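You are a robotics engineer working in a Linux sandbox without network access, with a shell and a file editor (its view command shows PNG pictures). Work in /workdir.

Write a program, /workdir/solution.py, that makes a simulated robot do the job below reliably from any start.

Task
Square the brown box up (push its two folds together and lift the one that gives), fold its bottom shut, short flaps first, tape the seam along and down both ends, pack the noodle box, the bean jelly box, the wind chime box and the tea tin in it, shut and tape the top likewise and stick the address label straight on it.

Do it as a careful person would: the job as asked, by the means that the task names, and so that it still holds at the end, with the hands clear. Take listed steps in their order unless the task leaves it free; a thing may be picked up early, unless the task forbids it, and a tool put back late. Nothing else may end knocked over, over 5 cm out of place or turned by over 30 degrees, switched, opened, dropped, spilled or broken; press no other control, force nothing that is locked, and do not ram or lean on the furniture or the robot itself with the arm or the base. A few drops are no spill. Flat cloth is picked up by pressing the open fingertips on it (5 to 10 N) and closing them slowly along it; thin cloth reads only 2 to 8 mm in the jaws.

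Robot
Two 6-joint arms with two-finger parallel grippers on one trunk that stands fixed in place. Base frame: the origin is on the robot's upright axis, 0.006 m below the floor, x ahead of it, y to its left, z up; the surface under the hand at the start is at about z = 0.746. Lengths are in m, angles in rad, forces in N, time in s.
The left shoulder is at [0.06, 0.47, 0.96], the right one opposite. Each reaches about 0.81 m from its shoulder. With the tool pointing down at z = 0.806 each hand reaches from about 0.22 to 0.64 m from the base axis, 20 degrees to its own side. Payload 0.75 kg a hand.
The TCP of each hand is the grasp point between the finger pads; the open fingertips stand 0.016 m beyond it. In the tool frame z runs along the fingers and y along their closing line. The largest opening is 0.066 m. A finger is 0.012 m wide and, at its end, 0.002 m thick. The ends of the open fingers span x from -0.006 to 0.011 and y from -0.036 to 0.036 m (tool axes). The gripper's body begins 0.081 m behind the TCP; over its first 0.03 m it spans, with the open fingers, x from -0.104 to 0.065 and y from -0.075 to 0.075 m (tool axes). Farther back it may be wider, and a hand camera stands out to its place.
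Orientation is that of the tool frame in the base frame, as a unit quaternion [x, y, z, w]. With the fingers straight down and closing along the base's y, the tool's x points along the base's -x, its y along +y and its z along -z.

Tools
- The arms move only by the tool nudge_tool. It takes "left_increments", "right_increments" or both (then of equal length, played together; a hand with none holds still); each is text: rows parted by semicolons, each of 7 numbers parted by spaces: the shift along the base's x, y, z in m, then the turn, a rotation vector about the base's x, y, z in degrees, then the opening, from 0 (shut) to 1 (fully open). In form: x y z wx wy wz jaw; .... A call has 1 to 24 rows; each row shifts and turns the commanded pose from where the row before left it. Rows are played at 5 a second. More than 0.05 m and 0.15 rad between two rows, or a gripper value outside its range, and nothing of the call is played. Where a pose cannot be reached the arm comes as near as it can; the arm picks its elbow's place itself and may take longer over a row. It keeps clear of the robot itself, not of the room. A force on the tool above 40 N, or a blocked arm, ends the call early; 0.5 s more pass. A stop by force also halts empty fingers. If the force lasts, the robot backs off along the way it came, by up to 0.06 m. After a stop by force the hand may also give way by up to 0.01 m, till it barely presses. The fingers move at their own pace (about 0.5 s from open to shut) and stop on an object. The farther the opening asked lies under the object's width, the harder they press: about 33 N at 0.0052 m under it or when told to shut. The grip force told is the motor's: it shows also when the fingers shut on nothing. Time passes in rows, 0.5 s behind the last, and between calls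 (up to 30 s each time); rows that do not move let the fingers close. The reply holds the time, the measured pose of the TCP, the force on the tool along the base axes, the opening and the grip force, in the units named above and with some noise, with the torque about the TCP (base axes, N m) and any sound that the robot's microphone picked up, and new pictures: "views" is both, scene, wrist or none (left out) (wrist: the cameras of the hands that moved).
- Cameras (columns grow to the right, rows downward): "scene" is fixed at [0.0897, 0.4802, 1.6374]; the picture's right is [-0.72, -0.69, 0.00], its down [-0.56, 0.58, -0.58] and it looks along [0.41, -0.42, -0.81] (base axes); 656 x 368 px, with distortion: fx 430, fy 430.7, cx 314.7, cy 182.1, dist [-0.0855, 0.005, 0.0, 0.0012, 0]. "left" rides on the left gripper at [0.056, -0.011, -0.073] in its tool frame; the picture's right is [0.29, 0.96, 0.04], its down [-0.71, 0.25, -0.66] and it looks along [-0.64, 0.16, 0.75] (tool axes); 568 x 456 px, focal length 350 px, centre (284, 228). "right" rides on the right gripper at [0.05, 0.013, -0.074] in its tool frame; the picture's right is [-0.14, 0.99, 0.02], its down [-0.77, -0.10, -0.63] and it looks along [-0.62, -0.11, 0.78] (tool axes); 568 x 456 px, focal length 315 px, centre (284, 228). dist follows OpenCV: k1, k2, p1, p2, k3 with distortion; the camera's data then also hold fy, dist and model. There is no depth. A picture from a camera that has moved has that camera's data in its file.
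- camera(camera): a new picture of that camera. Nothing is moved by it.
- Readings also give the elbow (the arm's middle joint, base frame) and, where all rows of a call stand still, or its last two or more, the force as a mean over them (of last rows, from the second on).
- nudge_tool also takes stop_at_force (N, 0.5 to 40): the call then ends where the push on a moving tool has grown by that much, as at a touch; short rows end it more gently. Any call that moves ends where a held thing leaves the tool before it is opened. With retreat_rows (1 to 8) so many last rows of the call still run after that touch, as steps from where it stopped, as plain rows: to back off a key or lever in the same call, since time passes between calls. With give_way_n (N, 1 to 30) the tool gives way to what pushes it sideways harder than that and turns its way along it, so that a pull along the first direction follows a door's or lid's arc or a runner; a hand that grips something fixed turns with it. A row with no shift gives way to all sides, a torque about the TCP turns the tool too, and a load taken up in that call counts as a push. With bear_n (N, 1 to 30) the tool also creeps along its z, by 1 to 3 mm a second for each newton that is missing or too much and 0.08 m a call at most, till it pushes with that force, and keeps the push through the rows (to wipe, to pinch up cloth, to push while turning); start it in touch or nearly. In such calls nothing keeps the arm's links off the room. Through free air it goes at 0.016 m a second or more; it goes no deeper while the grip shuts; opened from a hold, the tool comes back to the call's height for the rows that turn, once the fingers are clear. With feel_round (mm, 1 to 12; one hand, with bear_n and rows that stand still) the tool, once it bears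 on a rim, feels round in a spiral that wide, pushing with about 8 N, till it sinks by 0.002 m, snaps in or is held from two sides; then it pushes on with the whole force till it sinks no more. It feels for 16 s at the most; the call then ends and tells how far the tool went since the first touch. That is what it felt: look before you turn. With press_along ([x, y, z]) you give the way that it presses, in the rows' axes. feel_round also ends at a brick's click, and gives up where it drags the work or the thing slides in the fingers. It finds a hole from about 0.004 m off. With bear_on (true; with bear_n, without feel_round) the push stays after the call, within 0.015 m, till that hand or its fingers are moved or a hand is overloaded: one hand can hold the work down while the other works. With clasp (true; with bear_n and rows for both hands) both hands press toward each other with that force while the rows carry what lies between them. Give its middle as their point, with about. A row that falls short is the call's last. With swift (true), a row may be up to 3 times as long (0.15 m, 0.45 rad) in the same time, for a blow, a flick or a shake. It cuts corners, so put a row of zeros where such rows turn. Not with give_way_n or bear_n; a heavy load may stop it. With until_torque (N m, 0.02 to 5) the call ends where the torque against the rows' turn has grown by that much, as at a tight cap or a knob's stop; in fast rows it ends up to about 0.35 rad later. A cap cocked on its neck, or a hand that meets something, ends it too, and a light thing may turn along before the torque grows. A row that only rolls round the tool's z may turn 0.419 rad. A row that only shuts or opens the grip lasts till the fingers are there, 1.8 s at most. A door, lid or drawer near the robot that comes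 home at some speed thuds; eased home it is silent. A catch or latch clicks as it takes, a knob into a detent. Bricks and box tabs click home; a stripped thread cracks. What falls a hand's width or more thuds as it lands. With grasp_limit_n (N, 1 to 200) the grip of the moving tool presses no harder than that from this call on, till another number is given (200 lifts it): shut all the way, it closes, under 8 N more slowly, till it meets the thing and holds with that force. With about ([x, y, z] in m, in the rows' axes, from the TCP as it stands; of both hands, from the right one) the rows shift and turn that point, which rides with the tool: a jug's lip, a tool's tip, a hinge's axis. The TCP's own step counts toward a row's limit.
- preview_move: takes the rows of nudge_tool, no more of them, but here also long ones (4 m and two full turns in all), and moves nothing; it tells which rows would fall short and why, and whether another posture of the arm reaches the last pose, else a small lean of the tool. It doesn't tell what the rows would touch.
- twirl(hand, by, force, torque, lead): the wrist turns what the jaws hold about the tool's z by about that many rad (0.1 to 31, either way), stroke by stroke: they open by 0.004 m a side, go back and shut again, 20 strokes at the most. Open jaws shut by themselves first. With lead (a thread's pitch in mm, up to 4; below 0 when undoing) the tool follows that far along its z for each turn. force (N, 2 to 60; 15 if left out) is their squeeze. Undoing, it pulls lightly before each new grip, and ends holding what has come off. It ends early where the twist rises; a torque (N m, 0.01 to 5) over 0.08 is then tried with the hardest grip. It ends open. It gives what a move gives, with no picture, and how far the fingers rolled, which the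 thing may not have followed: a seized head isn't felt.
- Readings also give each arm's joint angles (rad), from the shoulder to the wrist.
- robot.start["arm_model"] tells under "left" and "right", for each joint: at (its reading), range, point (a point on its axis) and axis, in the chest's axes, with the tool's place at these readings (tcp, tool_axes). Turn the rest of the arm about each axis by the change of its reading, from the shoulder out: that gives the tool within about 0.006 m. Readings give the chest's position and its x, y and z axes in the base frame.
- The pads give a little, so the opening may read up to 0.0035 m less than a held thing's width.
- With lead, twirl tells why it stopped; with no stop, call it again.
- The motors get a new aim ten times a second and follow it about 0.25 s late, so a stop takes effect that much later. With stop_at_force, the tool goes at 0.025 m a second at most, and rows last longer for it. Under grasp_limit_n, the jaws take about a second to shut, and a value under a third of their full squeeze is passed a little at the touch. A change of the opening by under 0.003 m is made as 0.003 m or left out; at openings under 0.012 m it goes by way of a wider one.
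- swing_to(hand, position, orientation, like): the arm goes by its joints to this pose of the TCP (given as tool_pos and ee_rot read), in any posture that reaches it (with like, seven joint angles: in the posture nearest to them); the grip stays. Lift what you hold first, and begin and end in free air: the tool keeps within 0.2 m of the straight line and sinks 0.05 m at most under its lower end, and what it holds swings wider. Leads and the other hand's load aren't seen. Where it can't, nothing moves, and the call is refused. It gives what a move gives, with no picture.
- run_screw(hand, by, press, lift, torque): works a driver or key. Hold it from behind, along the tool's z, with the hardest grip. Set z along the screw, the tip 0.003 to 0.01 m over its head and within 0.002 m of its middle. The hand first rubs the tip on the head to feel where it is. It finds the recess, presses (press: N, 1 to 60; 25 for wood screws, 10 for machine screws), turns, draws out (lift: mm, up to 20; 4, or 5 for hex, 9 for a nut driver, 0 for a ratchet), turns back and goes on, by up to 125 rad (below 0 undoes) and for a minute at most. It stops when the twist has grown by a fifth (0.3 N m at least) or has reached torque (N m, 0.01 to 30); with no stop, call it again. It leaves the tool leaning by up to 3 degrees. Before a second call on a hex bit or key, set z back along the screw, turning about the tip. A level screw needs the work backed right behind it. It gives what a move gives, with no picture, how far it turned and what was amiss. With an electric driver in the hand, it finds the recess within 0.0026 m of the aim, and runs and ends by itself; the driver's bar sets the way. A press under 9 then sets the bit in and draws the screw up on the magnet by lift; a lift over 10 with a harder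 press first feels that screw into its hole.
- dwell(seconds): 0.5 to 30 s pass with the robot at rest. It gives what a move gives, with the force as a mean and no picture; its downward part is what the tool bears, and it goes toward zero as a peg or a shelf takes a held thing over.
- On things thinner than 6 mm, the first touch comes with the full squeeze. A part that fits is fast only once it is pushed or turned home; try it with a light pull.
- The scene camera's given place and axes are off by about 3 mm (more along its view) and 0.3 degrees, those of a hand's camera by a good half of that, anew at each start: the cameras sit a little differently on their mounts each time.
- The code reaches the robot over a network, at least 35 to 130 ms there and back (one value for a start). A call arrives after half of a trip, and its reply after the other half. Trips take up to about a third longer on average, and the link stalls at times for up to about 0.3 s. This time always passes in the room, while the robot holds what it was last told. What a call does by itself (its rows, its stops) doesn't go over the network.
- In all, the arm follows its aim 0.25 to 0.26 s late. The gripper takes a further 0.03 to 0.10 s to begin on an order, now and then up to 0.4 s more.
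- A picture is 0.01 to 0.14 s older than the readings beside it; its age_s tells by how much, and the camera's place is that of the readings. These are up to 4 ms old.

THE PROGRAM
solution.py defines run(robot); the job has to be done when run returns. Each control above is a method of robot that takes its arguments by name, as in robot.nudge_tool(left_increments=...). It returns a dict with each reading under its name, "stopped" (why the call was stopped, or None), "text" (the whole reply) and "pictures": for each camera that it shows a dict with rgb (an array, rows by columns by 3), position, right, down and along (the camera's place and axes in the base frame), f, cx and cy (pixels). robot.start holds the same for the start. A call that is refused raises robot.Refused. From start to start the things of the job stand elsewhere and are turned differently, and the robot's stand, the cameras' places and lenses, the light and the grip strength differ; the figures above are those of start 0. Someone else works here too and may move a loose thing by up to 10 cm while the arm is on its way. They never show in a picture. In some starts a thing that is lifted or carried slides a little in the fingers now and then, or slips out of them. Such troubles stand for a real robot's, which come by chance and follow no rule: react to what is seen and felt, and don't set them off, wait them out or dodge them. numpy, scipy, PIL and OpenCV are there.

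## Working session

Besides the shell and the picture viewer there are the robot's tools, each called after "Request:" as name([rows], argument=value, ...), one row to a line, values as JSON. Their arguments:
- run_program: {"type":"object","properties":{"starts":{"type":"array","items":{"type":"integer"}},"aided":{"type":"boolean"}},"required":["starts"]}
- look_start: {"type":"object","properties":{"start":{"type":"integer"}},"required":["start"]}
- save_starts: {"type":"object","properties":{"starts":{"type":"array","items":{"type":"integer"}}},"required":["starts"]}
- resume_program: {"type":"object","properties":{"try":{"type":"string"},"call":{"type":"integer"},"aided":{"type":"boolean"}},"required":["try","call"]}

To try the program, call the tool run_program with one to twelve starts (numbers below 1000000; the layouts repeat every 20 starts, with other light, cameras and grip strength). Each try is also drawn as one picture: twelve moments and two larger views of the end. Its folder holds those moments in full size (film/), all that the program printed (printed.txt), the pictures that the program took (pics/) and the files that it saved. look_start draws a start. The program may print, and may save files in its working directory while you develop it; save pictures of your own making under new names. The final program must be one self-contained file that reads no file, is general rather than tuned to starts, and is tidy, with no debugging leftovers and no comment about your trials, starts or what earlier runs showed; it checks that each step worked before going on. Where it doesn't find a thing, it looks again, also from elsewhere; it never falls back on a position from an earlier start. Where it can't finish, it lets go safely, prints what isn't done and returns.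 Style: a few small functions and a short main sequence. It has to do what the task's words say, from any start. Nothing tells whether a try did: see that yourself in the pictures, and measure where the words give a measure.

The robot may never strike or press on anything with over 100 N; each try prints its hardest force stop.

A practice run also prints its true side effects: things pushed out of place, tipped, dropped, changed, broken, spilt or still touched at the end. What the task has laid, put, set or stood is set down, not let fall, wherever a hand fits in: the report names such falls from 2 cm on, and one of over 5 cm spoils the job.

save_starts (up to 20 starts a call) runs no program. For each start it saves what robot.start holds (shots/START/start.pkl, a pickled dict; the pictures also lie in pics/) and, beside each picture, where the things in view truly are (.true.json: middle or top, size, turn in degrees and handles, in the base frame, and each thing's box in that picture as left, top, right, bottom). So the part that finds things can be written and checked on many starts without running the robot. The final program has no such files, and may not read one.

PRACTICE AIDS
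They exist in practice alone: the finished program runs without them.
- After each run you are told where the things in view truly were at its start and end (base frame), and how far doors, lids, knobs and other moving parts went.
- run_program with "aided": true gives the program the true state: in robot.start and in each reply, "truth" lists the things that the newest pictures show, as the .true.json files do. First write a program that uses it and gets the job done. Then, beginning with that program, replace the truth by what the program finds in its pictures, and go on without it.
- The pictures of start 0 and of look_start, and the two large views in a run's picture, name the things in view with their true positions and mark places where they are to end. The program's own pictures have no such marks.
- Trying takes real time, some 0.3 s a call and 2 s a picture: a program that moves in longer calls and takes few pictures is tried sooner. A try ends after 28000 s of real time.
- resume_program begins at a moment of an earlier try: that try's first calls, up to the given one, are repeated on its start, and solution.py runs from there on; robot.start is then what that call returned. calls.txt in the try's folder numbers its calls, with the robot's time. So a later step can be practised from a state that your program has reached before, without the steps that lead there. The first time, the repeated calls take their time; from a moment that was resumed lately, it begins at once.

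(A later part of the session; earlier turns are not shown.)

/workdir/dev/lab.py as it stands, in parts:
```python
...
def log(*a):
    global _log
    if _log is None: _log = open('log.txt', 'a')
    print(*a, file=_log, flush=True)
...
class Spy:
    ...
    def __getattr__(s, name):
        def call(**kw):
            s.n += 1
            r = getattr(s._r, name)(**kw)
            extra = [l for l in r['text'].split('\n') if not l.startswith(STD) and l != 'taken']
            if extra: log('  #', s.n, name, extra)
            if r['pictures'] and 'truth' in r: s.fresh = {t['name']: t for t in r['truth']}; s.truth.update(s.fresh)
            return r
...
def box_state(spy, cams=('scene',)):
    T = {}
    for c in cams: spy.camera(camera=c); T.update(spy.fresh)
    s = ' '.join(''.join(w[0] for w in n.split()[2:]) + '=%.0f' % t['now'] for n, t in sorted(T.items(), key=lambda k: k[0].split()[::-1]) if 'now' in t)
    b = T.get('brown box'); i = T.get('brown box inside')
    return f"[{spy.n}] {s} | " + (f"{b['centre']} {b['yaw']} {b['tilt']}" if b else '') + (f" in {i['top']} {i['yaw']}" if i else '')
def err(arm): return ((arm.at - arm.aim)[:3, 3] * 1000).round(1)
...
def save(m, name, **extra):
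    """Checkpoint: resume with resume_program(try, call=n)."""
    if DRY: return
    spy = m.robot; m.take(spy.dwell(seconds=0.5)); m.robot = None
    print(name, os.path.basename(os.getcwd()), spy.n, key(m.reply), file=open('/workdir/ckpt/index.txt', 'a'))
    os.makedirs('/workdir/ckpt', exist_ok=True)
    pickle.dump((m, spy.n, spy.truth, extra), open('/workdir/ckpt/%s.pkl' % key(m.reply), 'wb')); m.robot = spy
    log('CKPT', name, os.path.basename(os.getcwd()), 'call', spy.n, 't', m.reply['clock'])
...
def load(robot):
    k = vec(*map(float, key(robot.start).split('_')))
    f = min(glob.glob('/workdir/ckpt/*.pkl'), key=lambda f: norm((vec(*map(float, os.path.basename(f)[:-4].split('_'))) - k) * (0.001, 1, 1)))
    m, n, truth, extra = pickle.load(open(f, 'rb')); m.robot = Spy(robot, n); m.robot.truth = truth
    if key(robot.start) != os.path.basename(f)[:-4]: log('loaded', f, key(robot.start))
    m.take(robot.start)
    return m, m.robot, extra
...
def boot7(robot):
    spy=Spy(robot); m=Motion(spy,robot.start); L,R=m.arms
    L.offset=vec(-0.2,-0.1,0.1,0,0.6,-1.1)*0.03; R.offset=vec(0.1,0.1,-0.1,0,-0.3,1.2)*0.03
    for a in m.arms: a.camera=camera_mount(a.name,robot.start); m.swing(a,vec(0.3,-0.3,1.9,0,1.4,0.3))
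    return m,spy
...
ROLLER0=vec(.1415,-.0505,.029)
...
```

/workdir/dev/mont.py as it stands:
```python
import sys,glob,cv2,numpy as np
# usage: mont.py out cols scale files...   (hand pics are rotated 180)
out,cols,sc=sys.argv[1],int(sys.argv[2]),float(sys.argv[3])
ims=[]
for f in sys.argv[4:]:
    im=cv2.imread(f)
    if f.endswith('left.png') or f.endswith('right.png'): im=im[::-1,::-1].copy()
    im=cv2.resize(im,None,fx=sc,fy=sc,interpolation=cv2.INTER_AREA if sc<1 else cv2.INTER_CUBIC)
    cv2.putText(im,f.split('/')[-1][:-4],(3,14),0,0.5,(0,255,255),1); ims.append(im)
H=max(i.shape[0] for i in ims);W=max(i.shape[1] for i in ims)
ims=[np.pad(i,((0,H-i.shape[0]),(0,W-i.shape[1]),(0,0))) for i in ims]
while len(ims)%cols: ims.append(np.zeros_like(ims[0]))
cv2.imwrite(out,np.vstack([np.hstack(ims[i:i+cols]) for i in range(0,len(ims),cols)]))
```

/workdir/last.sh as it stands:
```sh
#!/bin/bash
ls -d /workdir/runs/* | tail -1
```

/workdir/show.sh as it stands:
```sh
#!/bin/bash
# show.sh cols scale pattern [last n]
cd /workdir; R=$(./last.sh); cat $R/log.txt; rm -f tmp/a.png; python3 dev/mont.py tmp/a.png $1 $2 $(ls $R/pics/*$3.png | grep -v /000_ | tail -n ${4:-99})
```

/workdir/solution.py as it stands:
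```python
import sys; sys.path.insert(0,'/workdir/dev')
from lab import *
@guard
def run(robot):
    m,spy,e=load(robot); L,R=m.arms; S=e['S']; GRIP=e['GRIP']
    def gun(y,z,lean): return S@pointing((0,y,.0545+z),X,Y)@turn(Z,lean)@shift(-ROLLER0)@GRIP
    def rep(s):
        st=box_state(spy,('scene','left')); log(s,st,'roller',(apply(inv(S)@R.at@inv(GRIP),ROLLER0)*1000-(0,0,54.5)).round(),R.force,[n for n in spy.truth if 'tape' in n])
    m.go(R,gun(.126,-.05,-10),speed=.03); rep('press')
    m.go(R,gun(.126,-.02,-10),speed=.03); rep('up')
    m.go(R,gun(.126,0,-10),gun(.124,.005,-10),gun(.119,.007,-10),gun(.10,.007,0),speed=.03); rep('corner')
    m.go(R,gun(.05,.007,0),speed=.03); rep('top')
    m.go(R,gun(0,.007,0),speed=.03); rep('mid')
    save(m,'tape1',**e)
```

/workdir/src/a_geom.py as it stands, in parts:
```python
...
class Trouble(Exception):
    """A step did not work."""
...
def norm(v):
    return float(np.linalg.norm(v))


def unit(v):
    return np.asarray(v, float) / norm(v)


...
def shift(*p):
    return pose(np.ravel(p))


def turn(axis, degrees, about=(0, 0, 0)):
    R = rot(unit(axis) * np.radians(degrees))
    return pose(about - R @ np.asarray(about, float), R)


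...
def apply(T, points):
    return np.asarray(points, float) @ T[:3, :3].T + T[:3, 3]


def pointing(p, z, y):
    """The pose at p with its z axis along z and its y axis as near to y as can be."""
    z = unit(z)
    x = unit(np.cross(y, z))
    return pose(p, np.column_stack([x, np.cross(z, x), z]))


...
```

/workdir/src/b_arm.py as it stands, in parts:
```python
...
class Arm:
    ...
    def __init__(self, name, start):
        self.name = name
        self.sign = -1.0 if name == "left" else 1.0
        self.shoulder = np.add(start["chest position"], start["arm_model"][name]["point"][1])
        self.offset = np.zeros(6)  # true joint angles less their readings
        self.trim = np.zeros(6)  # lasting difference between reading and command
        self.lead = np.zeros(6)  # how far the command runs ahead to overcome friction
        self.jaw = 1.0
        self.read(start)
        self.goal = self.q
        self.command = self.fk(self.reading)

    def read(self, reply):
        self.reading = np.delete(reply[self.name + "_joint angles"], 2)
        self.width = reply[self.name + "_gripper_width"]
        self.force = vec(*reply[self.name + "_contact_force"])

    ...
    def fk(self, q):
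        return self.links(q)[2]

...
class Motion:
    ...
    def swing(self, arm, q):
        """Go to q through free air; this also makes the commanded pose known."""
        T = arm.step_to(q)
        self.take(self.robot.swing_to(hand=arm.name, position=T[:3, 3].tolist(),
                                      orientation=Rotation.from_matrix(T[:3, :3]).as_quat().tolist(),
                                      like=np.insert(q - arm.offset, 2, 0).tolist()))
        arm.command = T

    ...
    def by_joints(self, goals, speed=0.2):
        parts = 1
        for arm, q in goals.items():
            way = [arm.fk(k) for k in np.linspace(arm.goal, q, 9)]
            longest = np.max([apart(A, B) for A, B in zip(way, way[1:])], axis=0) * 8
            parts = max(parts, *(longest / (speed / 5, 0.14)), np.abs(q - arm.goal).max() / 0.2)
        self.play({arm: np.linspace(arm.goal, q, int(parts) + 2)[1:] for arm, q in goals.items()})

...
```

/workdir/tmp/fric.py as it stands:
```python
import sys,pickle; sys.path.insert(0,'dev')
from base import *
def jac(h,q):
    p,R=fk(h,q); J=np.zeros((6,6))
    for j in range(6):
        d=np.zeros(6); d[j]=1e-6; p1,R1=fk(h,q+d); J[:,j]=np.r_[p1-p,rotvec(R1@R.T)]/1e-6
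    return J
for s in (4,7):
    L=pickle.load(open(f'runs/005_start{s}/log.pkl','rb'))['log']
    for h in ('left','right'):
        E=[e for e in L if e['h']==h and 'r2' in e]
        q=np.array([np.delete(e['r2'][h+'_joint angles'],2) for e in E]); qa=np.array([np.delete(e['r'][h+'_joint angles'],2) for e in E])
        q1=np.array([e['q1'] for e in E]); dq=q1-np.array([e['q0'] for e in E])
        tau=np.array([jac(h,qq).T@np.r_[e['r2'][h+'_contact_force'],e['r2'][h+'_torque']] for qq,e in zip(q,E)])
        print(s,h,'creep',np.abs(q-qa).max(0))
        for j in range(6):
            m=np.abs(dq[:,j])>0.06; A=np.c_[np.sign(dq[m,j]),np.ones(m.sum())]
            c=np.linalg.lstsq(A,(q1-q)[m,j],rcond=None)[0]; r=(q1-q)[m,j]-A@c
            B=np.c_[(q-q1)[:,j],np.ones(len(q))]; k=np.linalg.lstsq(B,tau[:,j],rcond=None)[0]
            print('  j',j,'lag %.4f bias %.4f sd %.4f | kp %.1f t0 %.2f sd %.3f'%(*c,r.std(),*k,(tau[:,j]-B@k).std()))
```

```bash
cd /workdir && ./show.sh 3 0.8 "" 6
```

```text
loaded /workdir/ckpt/232.0_1.1663_1.5734.pkl 232.0_1.1665_1.5729
  # 152 nudge_tool ['stops so far: 1, the hardest at 40 N', 'stopped in row 4 (right hand): the force on the tool passed its limit at 40 N (the readings are from after the stop); the commanded pose is now the measured one']
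    ~~~~~~~~~^^^^^^^^^^^^^^^^^^^
  File "/workdir/src/b_arm.py", line 155, in move
    self.play(self.plan(ways, speed))
    ~~~~~~~~~^^^^^^^^^^^^^^^^^^^^^^^^
  File "/workdir/src/b_arm.py", line 138, in play
    raise Trouble(f"a move was cut short: {self.reply['stopped']}")
lab.Trouble: a move was cut short: stopped in row 4 (right hand): the force on the tool passed its limit at 40 N (the readings are from after the stop); the commanded pose is now the measured one
ls: cannot access '/workdir/runs/033_start7/pics/*.png': No such file or directory
Traceback (most recent call last):
  File "/workdir/dev/mont.py", line 10, in <module>
    H=max(i.shape[0] for i in ims);W=max(i.shape[1] for i in ims)
ValueError: max() iterable argument is empty
```

View /workdir/tmp/a.png

```text
The path /workdir/tmp/a.png does not exist. Please provide a valid path.
```

```bash
cd /workdir && python3 - <<'E'
import re
s=open('src/b_arm.py').read()
s=s.replace('''                raise Trouble(f"a move was cut short: {self.reply['stopped']}")''','''                for arm in paths:
                    arm.anchor()
                raise Trouble(f"a move was cut short: {self.reply['stopped']}")''')
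s=s.replace('''        self.read(start)
        self.goal = self.q
        self.command = self.fk(self.reading)
''','''        self.read(start)
        self.anchor()

    def anchor(self):
        self.goal = self.q
        self.command = self.fk(self.reading)
''')
open('src/b_arm.py','w').write(s)
E
sed -i 's/,-10)/,6)/g; s/\.126/.128/g' solution.py; python3 dev/dry.py tape0
```

```text
dry ok t=12
```

Request:
resume_program(try="032_start7", call=151, aided=true)

```text
start 7: the program ran to its end; ended at 233 s after 1 calls; force stops 1, the hardest at 40 N; side effects: gift box back bottom is still touched; gift box front bottom is still touched; gift gun is still touched; picture: runs/034_start7/film.png
truly, at the start (base frame, m): brown box middle [0.408, 0.0, 0.734], turned -92.0 degrees; noodle box middle [0.359, 0.19, 0.747], turned -71.0 degrees; brown box inside top [0.363, 0.002, 0.815], turned -92.0 degrees; bean jelly box middle [0.491, 0.348, 0.746], turned 104.0 degrees; wind chime box middle [0.297, 0.438, 0.758], turned -158.0 degrees; tea tin middle [0.269, -0.338, 0.766], turned -99.0 degrees; address label middle [0.567, 0.223, 0.807], turned -92.0 degrees; brown box back wall middle [0.401, -0.16, 0.743], turned to 178.0 degrees (shut 90.0, open 0.0); brown box back top flap middle [0.493, -0.164, 0.743], turned to 0.0 degrees (shut 90.0, open 0.0); brown box back bottom flap middle [0.31, -0.156, 0.743], turned to 0.0 degrees (shut 90.0, open 0.0); brown box left wall middle [0.409, 0.035, 0.74], turned to 2.0 degrees (shut 90.0, open 0.0); brown box front top flap middle [0.499, -0.004, 0.734], turned to 0.0 degrees (shut 90.0, open 0.0); brown box front bottom flap middle [0.317, 0.003, 0.734], turned to 0.0 degrees (shut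 90.0, open 0.0); brown box left top flap middle [0.497, 0.031, 0.74], turned to 0.0 degrees (shut 90.0, open 0.0); brown box left bottom flap middle [0.322, 0.038, 0.74], turned to 0.0 degrees (shut 90.0, open 0.0); red tape gun middle [0.432, -0.417, 0.761], turned -4.0 degrees
truly, at the end (base frame, m): brown box middle [0.336, 0.075, 0.863], turned -178.0 degrees; noodle box middle [0.36, 0.189, 0.747], turned -71.0 degrees; brown box inside top [0.338, -0.006, 0.908], turned -178.0 degrees; bean jelly box middle [0.491, 0.348, 0.746], turned 104.0 degrees; wind chime box middle [0.297, 0.438, 0.758], turned -158.0 degrees; tea tin middle [0.269, -0.338, 0.766], turned -99.0 degrees; address label middle [0.567, 0.223, 0.807], turned -92.0 degrees; brown box right bottom flap middle [0.259, -0.01, 0.909], turned to 91.4 degrees (shut 90.0, open 0.0); red tape gun middle [0.549, 0.0, 0.962], turned -169.0 degrees; brown box right wall middle [0.218, -0.01, 0.863], turned to 87.6 degrees (shut 90.0, open 0.0); brown box back bottom flap middle [0.333, -0.048, 0.915], turned to 89.0 degrees (shut 90.0, open 0.0); brown box front bottom flap middle [0.337, 0.035, 0.914], turned to 90.2 degrees (shut 90.0, open 0.0); brown box left bottom flap middle [0.411, -0.003, 0.909], turned to 91.8 degrees (shut 90.0, open 0.0); brown box right top flap middle [0.218, -0.01, 0.776], turned to 0.0 degrees (shut 90.0, open 0.0); brown box left wall middle [0.452, -0.003, 0.863], turned to 87.6 degrees (shut 90.0, open 0.0); brown box left top flap middle [0.452, -0.003, 0.776], turned to -0.0 degrees (shut 90.0, open 0.0)
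truly, parts that move: brown box back wall turns from 90 (shut) to 0 (open) degrees: 178 at the start, 92.4 to 178 on the way, 92.4 at the end; brown box back top flap turns from 90 (shut) to 0 (open) degrees: 0 at the start, 0 to 0 on the way, 0 at the end; brown box back bottom flap turns from 90 (shut) to 0 (open) degrees: 0 at the start, 0 to 89.2 on the way, 89 at the end; brown box left wall turns from 90 (shut) to 0 (open) degrees: 2 at the start, 2 to 87.6 on the way, 87.6 at the end; brown box front top flap turns from 90 (shut) to 0 (open) degrees: 0 at the start, 0 to 0 on the way, 0 at the end; brown box front bottom flap turns from 90 (shut) to 0 (open) degrees: 0 at the start, 0 to 90.3 on the way, 90.2 at the end; brown box left top flap turns from 90 (shut) to 0 (open) degrees: 0 at the start, 0 to 0 on the way, -0 at the end; brown box left bottom flap turns from 90 (shut) to 0 (open) degrees: 0 at the start, 0 to 91.8 on the way, 91.8 at the end
```

```bash
cd /workdir && ./show.sh 3 0.8 "" 6
```

```text
loaded /workdir/ckpt/232.0_1.1663_1.5734.pkl 232.0_1.1665_1.5729
  # 152 nudge_tool ['stops so far: 1, the hardest at 40 N', 'stopped in row 4 (right hand): the force on the tool passed its limit at 40 N (the readings are from after the stop); the commanded pose is now the measured one']
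    ~~~~~~~~~^^^^^^^^^^^^^^^^^^^
  File "/workdir/src/b_arm.py", line 160, in move
    self.play(self.plan(ways, speed))
    ~~~~~~~~~^^^^^^^^^^^^^^^^^^^^^^^^
  File "/workdir/src/b_arm.py", line 143, in play
    raise Trouble(f"a move was cut short: {self.reply['stopped']}")
lab.Trouble: a move was cut short: stopped in row 4 (right hand): the force on the tool passed its limit at 40 N (the readings are from after the stop); the commanded pose is now the measured one
ls: cannot access '/workdir/runs/034_start7/pics/*.png': No such file or directory
Traceback (most recent call last):
  File "/workdir/dev/mont.py", line 10, in <module>
    H=max(i.shape[0] for i in ims);W=max(i.shape[1] for i in ims)
ValueError: max() iterable argument is empty
```

View /workdir/tmp/a.png

```text
The path /workdir/tmp/a.png does not exist. Please provide a valid path.
```

```bash
cd /workdir && cat tmp/fric2.py; ls -la runs/00[1-9]*/*.pkl; cat > tmp/q.py <<'E'
import sys; sys.path.insert(0,'/workdir/dev')
from lab import *
m=pickle.load(open('/workdir/ckpt/232.0_1.1663_1.5734.pkl','rb'))[0]
print(m.reply['text'])
E
python3 tmp/q.py
```

```text
exec(open('tmp/fric.py').read().split('for s in')[0])
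L=pickle.load(open(f'runs/005_start4/log.pkl','rb'))['log']
h='right'
for e in [e for e in L if e['h']==h and 'r2' in e]:
    q=np.delete(e['r2'][h+'_joint angles'],2); p1,R1=fk(h,e['q1']); p=np.array(e['r2'][h+'_tool_pos']);R=Rot.from_quat(e['r2'][h+'_ee_rot']).as_matrix()
    tau=jac(h,q).T@np.r_[e['r2'][h+'_contact_force'],e['r2'][h+'_torque']]
    print(''.join('+' if d>.05 else '-' if d<-.05 else '0' for d in e['q1']-e['q0']),((q-e['q1'])*1000).round().astype(int),((p-p1)*1000).round().astype(int),np.degrees(rotvec(R@R1.T)).round(1),tau.round(1))
print(e['r2']['text'][-400:])
-rw-r--r-- 1 agent agent 37666733 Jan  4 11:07 runs/005_start4/log.pkl
-rw-r--r-- 1 agent agent 37669314 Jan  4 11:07 runs/005_start7/log.pkl
-rw-r--r-- 1 agent agent  1178962 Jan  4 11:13 runs/006_start7/log.pkl
clock: 232.0
left_tool_pos: [0.245, -0.0163, 0.9376]
left_ee_rot: [-0.027, 0.95, -0.02, 0.309]
left_contact_force: [-3.3, 12.9, 8.8]
left_mean force: [-3.09, 13.68, 8.19]
left_torque: [-0.15, 0.0, -0.18]
left_gripper_width: 0.0659
left_grasp_force: 0.1
left_joint angles: [1.431, 0.52, 0.0, 1.36, -0.665, 1.218, 1.71]
left_elbow: [0.0878, 0.2709, 1.1908]
right_tool_pos: [0.5482, -0.0099, 1.0351]
right_ee_rot: [-0.525, -0.472, -0.456, 0.542]
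right_contact_force: [-2.5, -0.3, -1.8]
right_mean force: [-3.24, -0.75, -2.17]
right_torque: [-0.27, 0.0, -0.29]
right_gripper_width: 0.0218
right_grasp_force: 33.1
right_joint angles: [0.485, 0.873, 0.0, 0.942, 1.693, 1.136, 1.435]
right_elbow: [0.2969, -0.3449, 1.1069]
chest position: [0.0003, -0.0001, 0.9599]
chest axes: [[1.0, 0.0, 0.0], [0.0, 1.0, 0.0], [0.0, 0.0, 1.0]]
```

```bash
cd /workdir && python3 tmp/fric2.py | head -24; cat > solution.py <<'E'
import sys; sys.path.insert(0,'/workdir/dev')
from lab import *
@guard
def run(robot):
    m,spy,e=load(robot); L,R=m.arms; S=e['S']; GRIP=e['GRIP']
    def gun(y,z,lean): return S@pointing((0,y,.0545+z),X,Y)@turn(Z,lean)@shift(-ROLLER0)@GRIP
    def rep(s,cams=('scene','left')):
        st=box_state(spy,cams); log(s,st,'roller',(apply(inv(S)@R.at@inv(GRIP),ROLLER0)*1000-(0,0,54.5)).round(),R.force,[n for n in spy.truth if 'tape' in n])
    def go(*w):
        for k in range(4):
            try: m.go(R,*w,speed=.03); return
            except Trouble: rep('stop',())
    for y in (.145,.14,.137,.134,.131,.129): go(gun(y,-.05,6)); rep(y,())
    rep('press')
    go(gun(.129,-.02,6)); rep('up')
    go(gun(.129,0,6),gun(.126,.006,6)); go(gun(.119,.008,6),gun(.10,.007,6)); rep('corner')
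    go(gun(.05,.007,6)); rep('top')
    go(gun(0,.007,6)); rep('mid')
    save(m,'tape1',**e)
E
```

```text
++-+-- [ -9  -9  -4  21  28 -13] [-3 -4  5] [0.3 1.2 0.1] [ 0.2  1.7  5.7 -0.4  3.6 -0. ]
-+-+++ [ -1 -17  14   6   2  10] [-2 -1  5] [ 0.3  0.4 -0.5] [ 3.2 -0.4  4.  -1.   3.2 -0.1]
++--++ [ -6 -16  22  16  -9   1] [-1 -2  4] [ 0.8  0.3 -0.7] [ 3.1  2.7  6.6 -0.4  6.  -0.1]
+-+--- [-14  32 -45  19  67 -14] [ 2  0 -1] [-0.8  2.8  0.5] [-0.7 -0.3 -5.1  0.3 -2.9  0. ]
++---+ [-15 -13 -10  72  38 -78] [-2 -5  4] [-0.7  2.2  0.5] [-1.1  1.3  5.3  0.3  3.2  0.1]
0+-+++ [ -9 -16   6  27   7 -26] [-1 -3  5] [0.4 1.1 0.4] [-0.8 -0.5  1.3 -0.2  1.5  0. ]
--++0+ [ -2  26 -12   2   9  -6] [  2   1 -10] [-0.8  1.   0.2] [-0.6 -0.5 -5.4  0.4 -3.8 -0.1]
-+++-- [ -4 -16  -5  10  18   0] [ 0  0 11] [1.  0.1 0.1] [-0.3 -2.9 -2.7  0.5 -0.4 -0.1]
0+--+- [ -8 -10   5  17  16  -4] [-3 -3  5] [ 0.7  1.  -0.1] [ 2.   1.1  5.5 -0.7  3.5  0. ]
+-+--+ [-3 12  6  0 -2 -4] [ 0 -3 -8] [-0.9  0.4  0. ] [ 0.4  0.5 -4.6 -0.2 -2.6  0.1]
-0-+0- [  1 -23  20   7  -6  -8] [-4 -3  5] [ 0.6 -0.3  0. ] [ 1.   0.7  4.9 -0.1  2.9 -0. ]
-+-++- [ -3  16 -37  14  42  20] [-1  0  5] [0.3 1.6 0.1] [ 2.9  2.   6.  -0.7  4.6  0.1]
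+-++-+ [-5 16  5  5 -5 -2] [ 1 -2 -9] [-0.4  0.9 -0.4] [-2.1  0.8 -4.5  0.4 -3.2 -0.1]
+00--+ [-3 21 15 -2  1 -4] [ -2  -6 -17] [-1.9  1.2 -0. ] [-0.5  3.7  2.4 -0.1  0.8 -0. ]
-+-++- [-5 -6  0 14  8 12] [-2 -1  5] [ 0.7  0.7 -0.6] [ 2.6  1.9  5.7 -0.8  4.1  0. ]
+-+--+ [ -4  12  -4   5   6 -12] [ 1 -1 -5] [-0.9  0.4  0.2] [ 0.4  0.1 -4.8 -0.2 -2.6  0.1]
-+-++- [ -2 -14  10  11  -3  -5] [-2 -1  5] [0.7 0.1 0.1] [ 0.6  3.1  7.1 -0.2  4.7  0. ]
-0++0- [ -8  11 -46  12  45  14] [ 1 -1 10] [0.7 0.8 0.2] [ 0.3 -1.9 -1.7  0.4 -0.6  0. ]
+-+--0 [-17  42 -46  20  60  -4] [ 4  0 -3] [-0.2  3.2  0.2] [-1.4 -0.1 -4.9  0.5 -3.2  0. ]
0+-+-+ [ -6 -12   1   8  29  -6] [-4 -2  7] [0.6 0.6 0.6] [ 1.6 -0.7  2.3 -0.3  2.2 -0.1]
++--++ [ -4 -19  17   6  -8 -12] [-1 -2  5] [0.3 0.  0.6] [-0.6 -0.5  1.1  0.   1.4  0. ]
+-+--- [-13  19 -14  49  11 -58] [ 0 -3 -9] [-1.7  2.3  0.2] [ 1.7  0.3 -4.8 -0.5 -3.2  0.1]
-0.634, 0.715, -0.187, 0.228]
right_contact_force: [6.9, 17.9, -2.6]
```

Request:
resume_program(try="032_start7", call=151, aided=true)

```text
start 7: the program ran to its end; ended at 255 s after 24 calls; force stops 2, the hardest at 40 N; side effects: gift box back bottom is still touched; gift box front bottom is still touched; gift gun is still touched; picture: runs/035_start7/film.png
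truly, at the start (base frame, m): brown box middle [0.408, 0.0, 0.734], turned -92.0 degrees; noodle box middle [0.359, 0.19, 0.747], turned -71.0 degrees; brown box inside top [0.363, 0.002, 0.815], turned -92.0 degrees; bean jelly box middle [0.491, 0.348, 0.746], turned 104.0 degrees; wind chime box middle [0.297, 0.438, 0.758], turned -158.0 degrees; tea tin middle [0.269, -0.338, 0.766], turned -99.0 degrees; address label middle [0.567, 0.223, 0.807], turned -92.0 degrees; brown box back wall middle [0.401, -0.16, 0.743], turned to 178.0 degrees (shut 90.0, open 0.0); brown box back top flap middle [0.493, -0.164, 0.743], turned to 0.0 degrees (shut 90.0, open 0.0); brown box back bottom flap middle [0.31, -0.156, 0.743], turned to 0.0 degrees (shut 90.0, open 0.0); brown box left wall middle [0.409, 0.035, 0.74], turned to 2.0 degrees (shut 90.0, open 0.0); brown box front top flap middle [0.499, -0.004, 0.734], turned to 0.0 degrees (shut 90.0, open 0.0); brown box front bottom flap middle [0.317, 0.003, 0.734], turned to 0.0 degrees (shut 90.0, open 0.0); brown box left top flap middle [0.497, 0.031, 0.74], turned to 0.0 degrees (shut 90.0, open 0.0); brown box left bottom flap middle [0.322, 0.038, 0.74], turned to 0.0 degrees (shut 90.0, open 0.0); red tape gun middle [0.432, -0.417, 0.761], turned -4.0 degrees
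truly, at the end (base frame, m): brown box middle [0.336, 0.075, 0.863], turned -178.0 degrees; noodle box middle [0.36, 0.189, 0.747], turned -71.0 degrees; brown box inside top [0.338, -0.007, 0.908], turned -178.0 degrees; bean jelly box middle [0.491, 0.348, 0.746], turned 104.0 degrees; wind chime box middle [0.297, 0.438, 0.758], turned -158.0 degrees; tea tin middle [0.269, -0.338, 0.766], turned -99.0 degrees; address label middle [0.567, 0.223, 0.807], turned -92.0 degrees; brown box right bottom flap middle [0.259, -0.011, 0.909], turned to 91.4 degrees (shut 90.0, open 0.0); red tape gun middle [0.377, -0.004, 1.082], turned 7.0 degrees; brown box right wall middle [0.218, -0.01, 0.863], turned to 87.6 degrees (shut 90.0, open 0.0); brown box back bottom flap middle [0.333, -0.048, 0.915], turned to 88.2 degrees (shut 90.0, open 0.0); brown box front bottom flap middle [0.337, 0.034, 0.914], turned to 89.7 degrees (shut 90.0, open 0.0); brown box back wall middle [0.334, -0.089, 0.863], turned to 92.4 degrees (shut 90.0, open 0.0); brown box right top flap middle [0.218, -0.01, 0.776], turned to 0.0 degrees (shut 90.0, open 0.0); brown box left bottom flap middle [0.411, -0.003, 0.909], turned to 91.8 degrees (shut 90.0, open 0.0); brown box left wall middle [0.452, -0.003, 0.863], turned to 87.6 degrees (shut 90.0, open 0.0)
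truly, parts that move: brown box back wall turns from 90 (shut) to 0 (open) degrees: 178 at the start, 92.4 to 178 on the way, 92.4 at the end; brown box back top flap turns from 90 (shut) to 0 (open) degrees: 0 at the start, 0 to 0 on the way, 0 at the end; brown box back bottom flap turns from 90 (shut) to 0 (open) degrees: 0 at the start, 0 to 89.2 on the way, 88.2 at the end; brown box left wall turns from 90 (shut) to 0 (open) degrees: 2 at the start, 2 to 87.6 on the way, 87.6 at the end; brown box front top flap turns from 90 (shut) to 0 (open) degrees: 0 at the start, 0 to 0 on the way, 0 at the end; brown box front bottom flap turns from 90 (shut) to 0 (open) degrees: 0 at the start, 0 to 90.3 on the way, 89.7 at the end; brown box left top flap turns from 90 (shut) to 0 (open) degrees: 0 at the start, 0 to 0 on the way, 0 at the end; brown box left bottom flap turns from 90 (shut) to 0 (open) degrees: 0 at the start, 0 to 91.8 on the way, 91.8 at the end
```

```bash
cd /workdir && ./show.sh 3 0.8 "" 6
```

```text
loaded /workdir/ckpt/232.0_1.1663_1.5734.pkl 232.0_1.1665_1.5729
  # 152 nudge_tool ['stops so far: 1, the hardest at 40 N', 'stopped in row 4 (right hand): the force on the tool passed its limit at 40 N (the readings are from after the stop); the commanded pose is now the measured one']
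stop [152]  |  roller [  3. 142. -83.] [-17.8  -9.7  -3.2] ['red tape gun']
  # 153 nudge_tool ['stops so far: 2, the hardest at 40 N', 'stopped in row 5 (right hand): the force on the tool passed its limit at 40 N (the readings are from after the stop); the commanded pose is now the measured one']
stop [153]  |  roller [  2. 145. -85.] [-13.1  -7.6  -3.3] ['red tape gun']
  # 154 nudge_tool ['stops so far: 2, the hardest at 40 N']
0.145 [154]  |  roller [ -2. 153. -38.] [21.  11.  -7.8] ['red tape gun']
  # 155 nudge_tool ['stops so far: 2, the hardest at 40 N']
0.14 [155]  |  roller [ -1. 149. -40.] [20.6 11.6 -8.4] ['red tape gun']
  # 156 nudge_tool ['stops so far: 2, the hardest at 40 N']
0.137 [156]  |  roller [ -1. 146. -40.] [21.5 11.8 -7.7] ['red tape gun']
  # 157 nudge_tool ['stops so far: 2, the hardest at 40 N']
0.134 [157]  |  roller [ -1. 143. -40.] [20.9 10.6 -8.3] ['red tape gun']
  # 158 nudge_tool ['stops so far: 2, the hardest at 40 N']
0.131 [158]  |  roller [ -1. 139. -40.] [20.2 10.4 -8.1] ['red tape gun']
  # 159 nudge_tool ['stops so far: 2, the hardest at 40 N']
0.129 [159]  |  roller [ -2. 136. -40.] [20.  10.7 -7.9] ['red tape gun']
press [161] bbf=88 fbf=90 lbf=92 rbf=91 rtf=0 bw=92 lw=88 rw=88 | [0.336, 0.075, 0.863] -178.0 90 in [0.338, -0.007, 0.908] -178.0 roller [ -2. 136. -40.] [20.  10.7 -7.9] ['red tape gun']
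  # 162 nudge_tool ['stops so far: 2, the hardest at 40 N']
up [164] bbf=88 fbf=90 lbf=92 rbf=91 rtf=0 bw=92 lw=88 rw=88 | [0.336, 0.075, 0.863] -178.0 90 in [0.338, -0.007, 0.908] -178.0 roller [ -2. 135. -10.] [  1.3  -0.9 -13. ] ['red tape gun']
  # 165 nudge_tool ['stops so far: 2, the hardest at 40 N']
  # 166 nudge_tool ['stops so far: 2, the hardest at 40 N']
corner [168] bbf=88 fbf=90 lbf=92 rbf=91 rtf=0 bw=92 lw=88 rw=88 | [0.336, 0.075, 0.863] -178.0 90 in [0.338, -0.007, 0.908] -178.0 roller [ -3. 109.  19.] [19.1 10.3 -5.7] ['red tape gun']
  # 169 nudge_tool ['stops so far: 2, the hardest at 40 N']
top [171] bbf=88 fbf=90 lbf=92 rbf=91 rtf=0 bw=92 lw=88 rw=88 | [0.336, 0.075, 0.863] -178.0 90 in [0.338, -0.007, 0.908] -178.0 roller [-3. 58. 20.] [16.4 11.1 -6.3] ['red tape gun']
  # 172 nudge_tool ['stops so far: 2, the hardest at 40 N']
mid [174] bbf=88 fbf=90 lbf=92 rbf=91 rtf=0 bw=92 lw=88 rw=88 | [0.336, 0.075, 0.863] -178.0 90 in [0.338, -0.007, 0.908] -178.0 roller [-4.  8. 22.] [14.3 10.2 -6.6] ['red tape gun']
  # 175 dwell ['stops so far: 2, the hardest at 40 N']
CKPT tape1 035_start7 call 175 t 254.5
```

View /workdir/tmp/a.png

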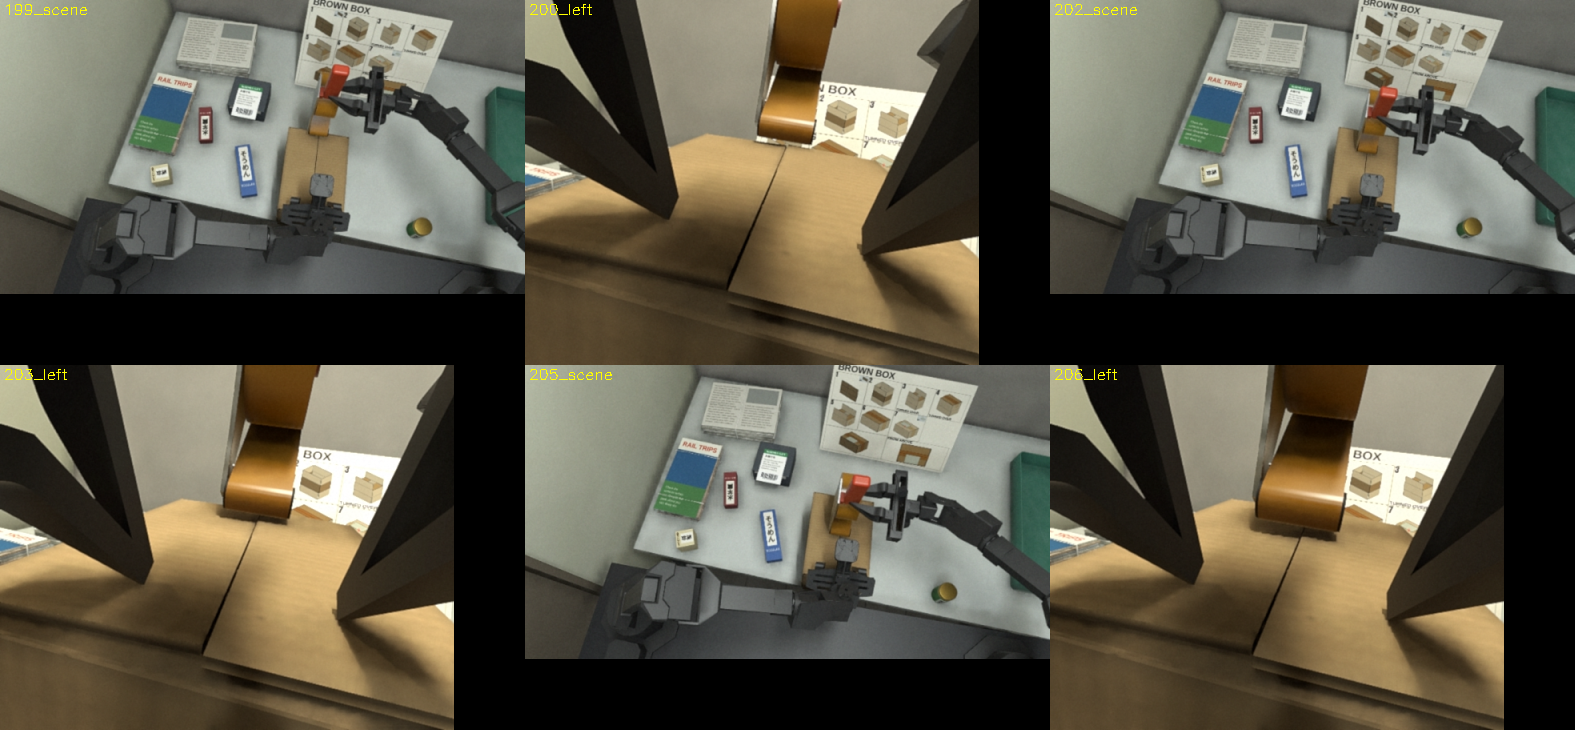

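```bash
cd /workdir && cp solution.py dev/exp_tape.py && sed -i "s/if not l.startswith(STD) and l != 'taken'/if not l.startswith(STD+('stops so far',)) and l != 'taken'/" dev/lab.py && cat > solution.py <<'E'
import sys; sys.path.insert(0,'/workdir/dev')
from lab import *
@guard
def run(robot):
    m,spy=boot7(robot); L,R=m.arms; data=[]
    rng=np.random.default_rng(0)
    def P(d,h,z,y): return pointing(R.shoulder+vec(np.sqrt(d*d-h*h)*cos(25),np.sqrt(d*d-h*h)*sin(25),h)+unit(z)*.2,z,y)
    for h,z,y in ((.08,Y,X),(.2,-Z,Y),(.2,(.7,.3,-.7),Y)):
      for speed in (.03,.12):
        m.swing(R,R.ik(P(.44,h,z,y),vec(0,0,1,0,1,0))); out=''
        for d in (.47,.44,.5,.47,.53,.5,.55,.53,.57,.55,.585,.57,.595,.585,.5):
            q0=R.q; T=P(d,h,z,y); s=''
            try: m.go(R,T,speed=speed); data.append((q0,R.q,R.force,m.reply['right_torque'],R.ik(R.command,R.q)))
            except Trouble: s='STOP'; m.swing(R,R.ik(T,R.q))
            out+=f' {d}:{norm(R.force):.0f}{s}'
        log(h,z,speed,out)
    pickle.dump(data,open('f.pkl','wb'))
E
python3 dev/dry.py 7
```

```text
dry ok t=151
```

Request:
run_program(starts=[7])

```text
start 7: the program ran to its end; ended at 155 s after 98 calls; force stops 0; side effects: none; picture: runs/036_start7/film.png
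truly, at the start (base frame, m): brown box middle [0.408, 0.0, 0.734], turned -92.0 degrees; noodle box middle [0.359, 0.19, 0.747], turned -71.0 degrees; brown box inside top [0.363, 0.002, 0.815], turned -92.0 degrees; bean jelly box middle [0.491, 0.348, 0.746], turned 104.0 degrees; wind chime box middle [0.297, 0.438, 0.758], turned -158.0 degrees; tea tin middle [0.269, -0.338, 0.766], turned -99.0 degrees; address label middle [0.567, 0.223, 0.807], turned -92.0 degrees; brown box back wall middle [0.401, -0.16, 0.743], turned to 178.0 degrees (shut 90.0, open 0.0); brown box back top flap middle [0.493, -0.164, 0.743], turned to 0.0 degrees (shut 90.0, open 0.0); brown box back bottom flap middle [0.31, -0.156, 0.743], turned to 0.0 degrees (shut 90.0, open 0.0); brown box left wall middle [0.409, 0.035, 0.74], turned to 2.0 degrees (shut 90.0, open 0.0); brown box front top flap middle [0.499, -0.004, 0.734], turned to 0.0 degrees (shut 90.0, open 0.0); brown box front bottom flap middle [0.317, 0.003, 0.734], turned to 0.0 degrees (shut 90.0, open 0.0); brown box left top flap middle [0.497, 0.031, 0.74], turned to 0.0 degrees (shut 90.0, open 0.0); brown box left bottom flap middle [0.322, 0.038, 0.74], turned to 0.0 degrees (shut 90.0, open 0.0); red tape gun middle [0.432, -0.417, 0.761], turned -4.0 degrees
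truly, at the end (base frame, m): brown box middle [0.408, 0.0, 0.734], turned -92.0 degrees; noodle box middle [0.359, 0.19, 0.747], turned -71.0 degrees; brown box inside top [0.363, 0.002, 0.815], turned -92.0 degrees; bean jelly box middle [0.491, 0.348, 0.746], turned 104.0 degrees; wind chime box middle [0.297, 0.438, 0.758], turned -158.0 degrees; tea tin middle [0.269, -0.338, 0.766], turned -99.0 degrees; address label middle [0.567, 0.223, 0.807], turned -92.0 degrees; box leaflet middle [0.787, -0.126, 0.865], turned -92.0 degrees; brown box back top flap middle [0.493, -0.164, 0.743], turned to 0.0 degrees (shut 90.0, open 0.0); brown box back wall middle [0.401, -0.16, 0.743], turned to 178.0 degrees (shut 90.0, open 0.0); red tape gun middle [0.432, -0.417, 0.761], turned -4.0 degrees; magazine bundle middle [0.509, 0.488, 0.75], turned -93.0 degrees; brown box front top flap middle [0.499, -0.004, 0.734], turned to 0.0 degrees (shut 90.0, open 0.0); brown box left top flap middle [0.497, 0.031, 0.74], turned to 0.0 degrees (shut 90.0, open 0.0); label feeder middle [0.593, 0.222, 0.769], turned -92.0 degrees; brown box back bottom flap middle [0.31, -0.156, 0.743], turned to 0.0 degrees (shut 90.0, open 0.0)
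truly, parts that move: brown box back wall turns from 90 (shut) to 0 (open) degrees: 178 at the start, 178 to 178 on the way, 178 at the end; brown box back top flap turns from 90 (shut) to 0 (open) degrees: 0 at the start, 0 to 0 on the way, 0 at the end; brown box back bottom flap turns from 90 (shut) to 0 (open) degrees: 0 at the start, 0 to 0 on the way, 0 at the end; brown box left wall turns from 90 (shut) to 0 (open) degrees: 2 at the start, 2 to 2 on the way, 2 at the end; brown box front top flap turns from 90 (shut) to 0 (open) degrees: 0 at the start, 0 to 0 on the way, 0 at the end; brown box front bottom flap turns from 90 (shut) to 0 (open) degrees: 0 at the start, 0 to 0 on the way, 0 at the end; brown box left top flap turns from 90 (shut) to 0 (open) degrees: 0 at the start, 0 to 0 on the way, 0 at the end; brown box left bottom flap turns from 90 (shut) to 0 (open) degrees: 0 at the start, 0 to 0 on the way, 0 at the end
```

```bash
cd /workdir && cut -c1-220 $(./last.sh)/log.txt
```

```text
0.08 [0. 1. 0.] 0.03  0.47:15 0.44:18 0.5:17 0.47:17 0.53:19 0.5:20 0.55:21 0.53:22 0.57:24 0.55:25 0.585:28 0.57:28 0.595:29 0.585:23 0.5:20
0.08 [0. 1. 0.] 0.12  0.47:14 0.44:16 0.5:15 0.47:18 0.53:20 0.5:19 0.55:21 0.53:22 0.57:23 0.55:24 0.585:27 0.57:27 0.595:28 0.585:31 0.5:19
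0.2 [-0. -0. -1.] 0.03  0.47:15 0.44:16 0.5:17 0.47:16 0.53:18 0.5:19 0.55:21 0.53:22 0.57:25 0.55:24 0.585:28 0.57:27 0.595:30 0.585:32 0.5:19
0.2 [-0. -0. -1.] 0.12  0.47:15 0.44:15 0.5:15 0.47:16 0.53:18 0.5:18 0.55:21 0.53:22 0.57:23 0.55:23 0.585:27 0.57:27 0.595:28 0.585:30 0.5:18
0.2 (0.7, 0.3, -0.7) 0.03  0.47:15 0.44:16 0.5:15 0.47:17 0.53:20 0.5:20 0.55:21 0.53:23 0.57:25 0.55:25 0.585:28 0.57:30 0.595:30 0.585:32 0.5:20
0.2 (0.7, 0.3, -0.7) 0.12  0.47:16 0.44:15 0.5:18 0.47:17 0.53:19 0.5:19 0.55:21 0.53:21 0.57:23 0.55:24 0.585:29 0.57:28 0.595:29 0.585:32 0.5:19
```

```bash
cd /workdir; ls runs/034_start7/film; tail -3 runs/034_start7/calls.txt | cut -c1-900; tail -30 runs/032_start7/calls.txt | cut -c1-150
```

```text
00_231s.png
01_231s.png
02_231s.png
03_231s.png
04_231s.png
05_231s.png
06_233s.png
07_233s.png
08_233s.png
09_233s.png
10_233s.png
11_233s.png
150 230.8 s camera
151 232.0 s dwell
152 233.3 s nudge_tool
122 193.6 s camera
123 194.4 s nudge_tool
124 194.5 s camera
125 195.4 s nudge_tool
126 196.5 s dwell
127 197.8 s nudge_tool
128 201.6 s nudge_tool
129 201.7 s camera
130 204.8 s nudge_tool
131 204.9 s camera
132 205.1 s camera
133 206.6 s nudge_tool
134 206.8 s camera
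135 210.4 s nudge_tool
136 211.8 s nudge_tool
137 212.7 s nudge_tool
138 213.5 s nudge_tool
139 214.4 s nudge_tool
140 216.2 s nudge_tool
141 217.7 s nudge_tool
142 219.3 s nudge_tool
143 219.4 s camera
144 222.9 s nudge_tool
145 226.3 s nudge_tool
146 229.6 s nudge_tool
147 230.4 s nudge_tool
148 230.6 s camera
149 230.7 s camera
150 230.8 s camera
151 232.0 s dwell
```

View /workdir/runs/034_start7/film.png

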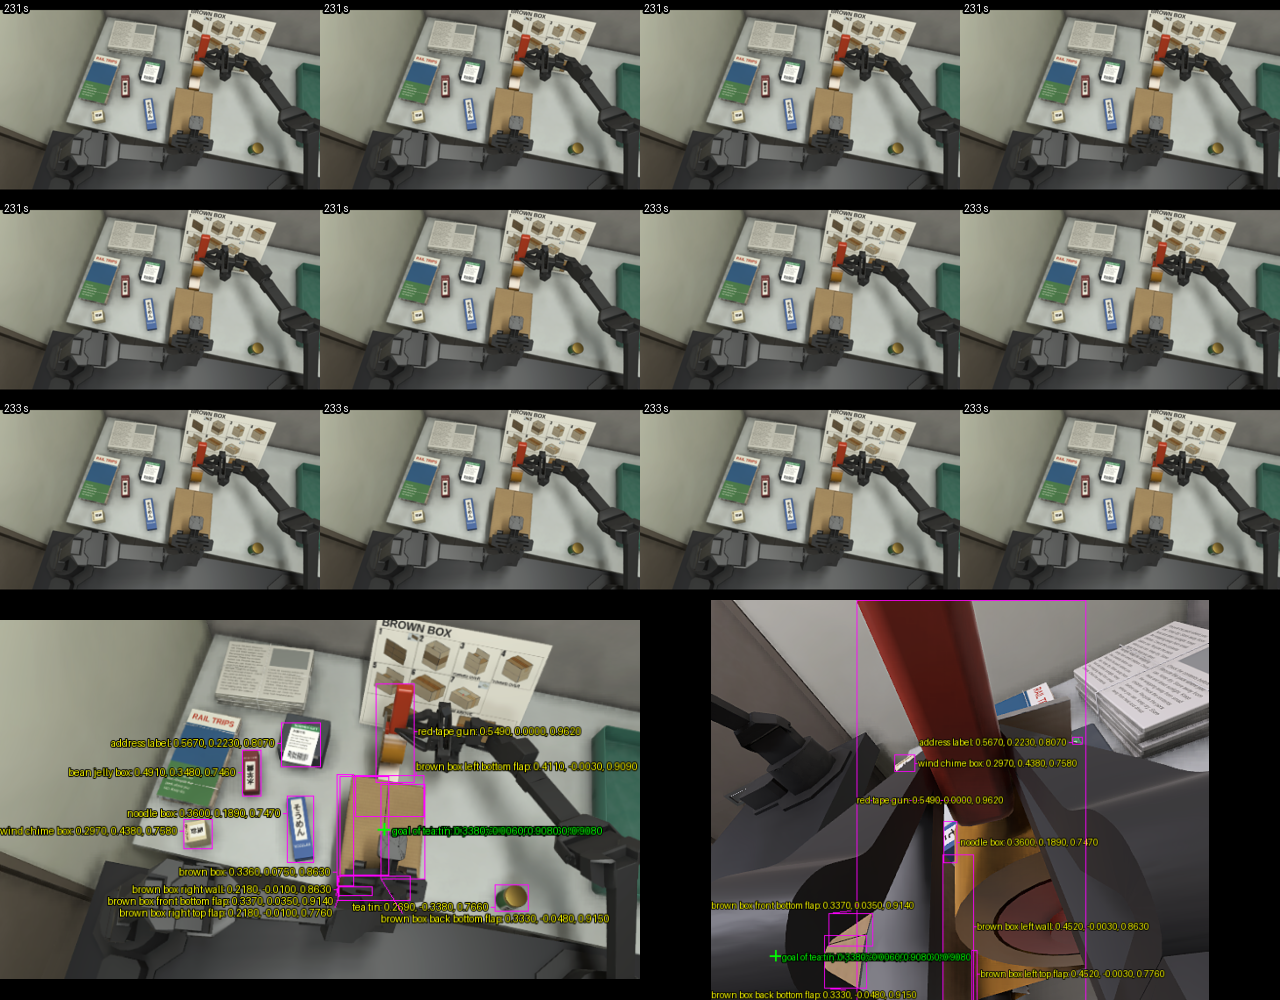

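```bash
cd /workdir && cat > solution.py <<'E'
import sys; sys.path.insert(0,'/workdir/dev')
from lab import *
import lab
@guard
def run(robot):
    m,spy,e=load(robot); L,R=m.arms; S=e['S']; GRIP=e['GRIP']
    W=turn(Z,-25,R.shoulder)
    def gun(y,z,lean): return W@S@pointing((0,y,.0545+z),X,Y)@turn(Z,lean)@shift(-ROLLER0)@GRIP
    log(R.trim)
    m.by_joints({R:R.ik(gun(.15,-.05,-10),R.goal)})
    def go(*w,speed=.03):
        try: m.go(R,*w,speed=speed); log('ok',R.force,norm(R.force).__round__(),err(R))
        except Trouble: log('STOP'); m.swing(R,R.ik(w[-1],R.q))
    go(gun(.145,-.05,6)); go(gun(.15,-.05,-10))
    for l in range(-9,6,2): go(gun(.15,-.05,l))
    go(gun(.15,-.05,-10)); go(gun(.11,-.05,-10)); go(gun(.15,-.05,-10)); go(gun(.145,-.05,6),speed=.1)
    go(gun(.15,-.05,-10)); go(gun(.145,-.05,6),speed=.01)
E
python3 dev/dry.py tape0
```

```text
dry ok t=32
```

Request:
resume_program(try="032_start7", call=151, aided=true)

```text
start 7: the program ran to its end; ended at 267 s after 20 calls; force stops 4, the hardest at 40 N; side effects: gift box back bottom is still touched; gift box front bottom is still touched; gift gun is still touched; picture: runs/037_start7/film.png
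truly, at the start (base frame, m): brown box middle [0.408, 0.0, 0.734], turned -92.0 degrees; noodle box middle [0.359, 0.19, 0.747], turned -71.0 degrees; brown box inside top [0.363, 0.002, 0.815], turned -92.0 degrees; bean jelly box middle [0.491, 0.348, 0.746], turned 104.0 degrees; wind chime box middle [0.297, 0.438, 0.758], turned -158.0 degrees; tea tin middle [0.269, -0.338, 0.766], turned -99.0 degrees; address label middle [0.567, 0.223, 0.807], turned -92.0 degrees; brown box back wall middle [0.401, -0.16, 0.743], turned to 178.0 degrees (shut 90.0, open 0.0); brown box back top flap middle [0.493, -0.164, 0.743], turned to 0.0 degrees (shut 90.0, open 0.0); brown box back bottom flap middle [0.31, -0.156, 0.743], turned to 0.0 degrees (shut 90.0, open 0.0); brown box left wall middle [0.409, 0.035, 0.74], turned to 2.0 degrees (shut 90.0, open 0.0); brown box front top flap middle [0.499, -0.004, 0.734], turned to 0.0 degrees (shut 90.0, open 0.0); brown box front bottom flap middle [0.317, 0.003, 0.734], turned to 0.0 degrees (shut 90.0, open 0.0); brown box left top flap middle [0.497, 0.031, 0.74], turned to 0.0 degrees (shut 90.0, open 0.0); brown box left bottom flap middle [0.322, 0.038, 0.74], turned to 0.0 degrees (shut 90.0, open 0.0); red tape gun middle [0.432, -0.417, 0.761], turned -4.0 degrees
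truly, at the end (base frame, m): brown box middle [0.336, 0.074, 0.863], turned -178.0 degrees; noodle box middle [0.36, 0.189, 0.747], turned -71.0 degrees; brown box inside top [0.339, -0.008, 0.908], turned -178.0 degrees; bean jelly box middle [0.491, 0.348, 0.746], turned 104.0 degrees; wind chime box middle [0.297, 0.438, 0.758], turned -158.0 degrees; tea tin middle [0.269, -0.338, 0.766], turned -99.0 degrees; address label middle [0.567, 0.223, 0.807], turned -92.0 degrees; brown box right bottom flap middle [0.259, -0.011, 0.909], turned to 91.4 degrees (shut 90.0, open 0.0); red tape gun middle [0.673, -0.251, 0.872], turned -171.0 degrees; brown box right wall middle [0.218, -0.011, 0.863], turned to 87.6 degrees (shut 90.0, open 0.0); brown box back bottom flap middle [0.333, -0.049, 0.917], turned to 85.6 degrees (shut 90.0, open 0.0); brown box front bottom flap middle [0.337, 0.034, 0.916], turned to 87.7 degrees (shut 90.0, open 0.0); brown box right top flap middle [0.218, -0.011, 0.776], turned to 0.0 degrees (shut 90.0, open 0.0); brown box left bottom flap middle [0.411, -0.004, 0.909], turned to 91.8 degrees (shut 90.0, open 0.0); brown box left wall middle [0.452, -0.004, 0.863], turned to 87.6 degrees (shut 90.0, open 0.0); box leaflet middle [0.816, -0.123, 0.865], turned -89.0 degrees
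truly, parts that move: brown box back wall turns from 90 (shut) to 0 (open) degrees: 178 at the start, 92.4 to 178 on the way, 92.4 at the end; brown box back top flap turns from 90 (shut) to 0 (open) degrees: 0 at the start, 0 to 0 on the way, 0 at the end; brown box back bottom flap turns from 90 (shut) to 0 (open) degrees: 0 at the start, 0 to 89.2 on the way, 85.6 at the end; brown box left wall turns from 90 (shut) to 0 (open) degrees: 2 at the start, 2 to 87.6 on the way, 87.6 at the end; brown box front top flap turns from 90 (shut) to 0 (open) degrees: 0 at the start, 0 to 0 on the way, 0 at the end; brown box front bottom flap turns from 90 (shut) to 0 (open) degrees: 0 at the start, 0 to 90.3 on the way, 87.7 at the end; brown box left top flap turns from 90 (shut) to 0 (open) degrees: 0 at the start, 0 to 0 on the way, 0 at the end; brown box left bottom flap turns from 90 (shut) to 0 (open) degrees: 0 at the start, 0 to 91.8 on the way, 91.8 at the end
```

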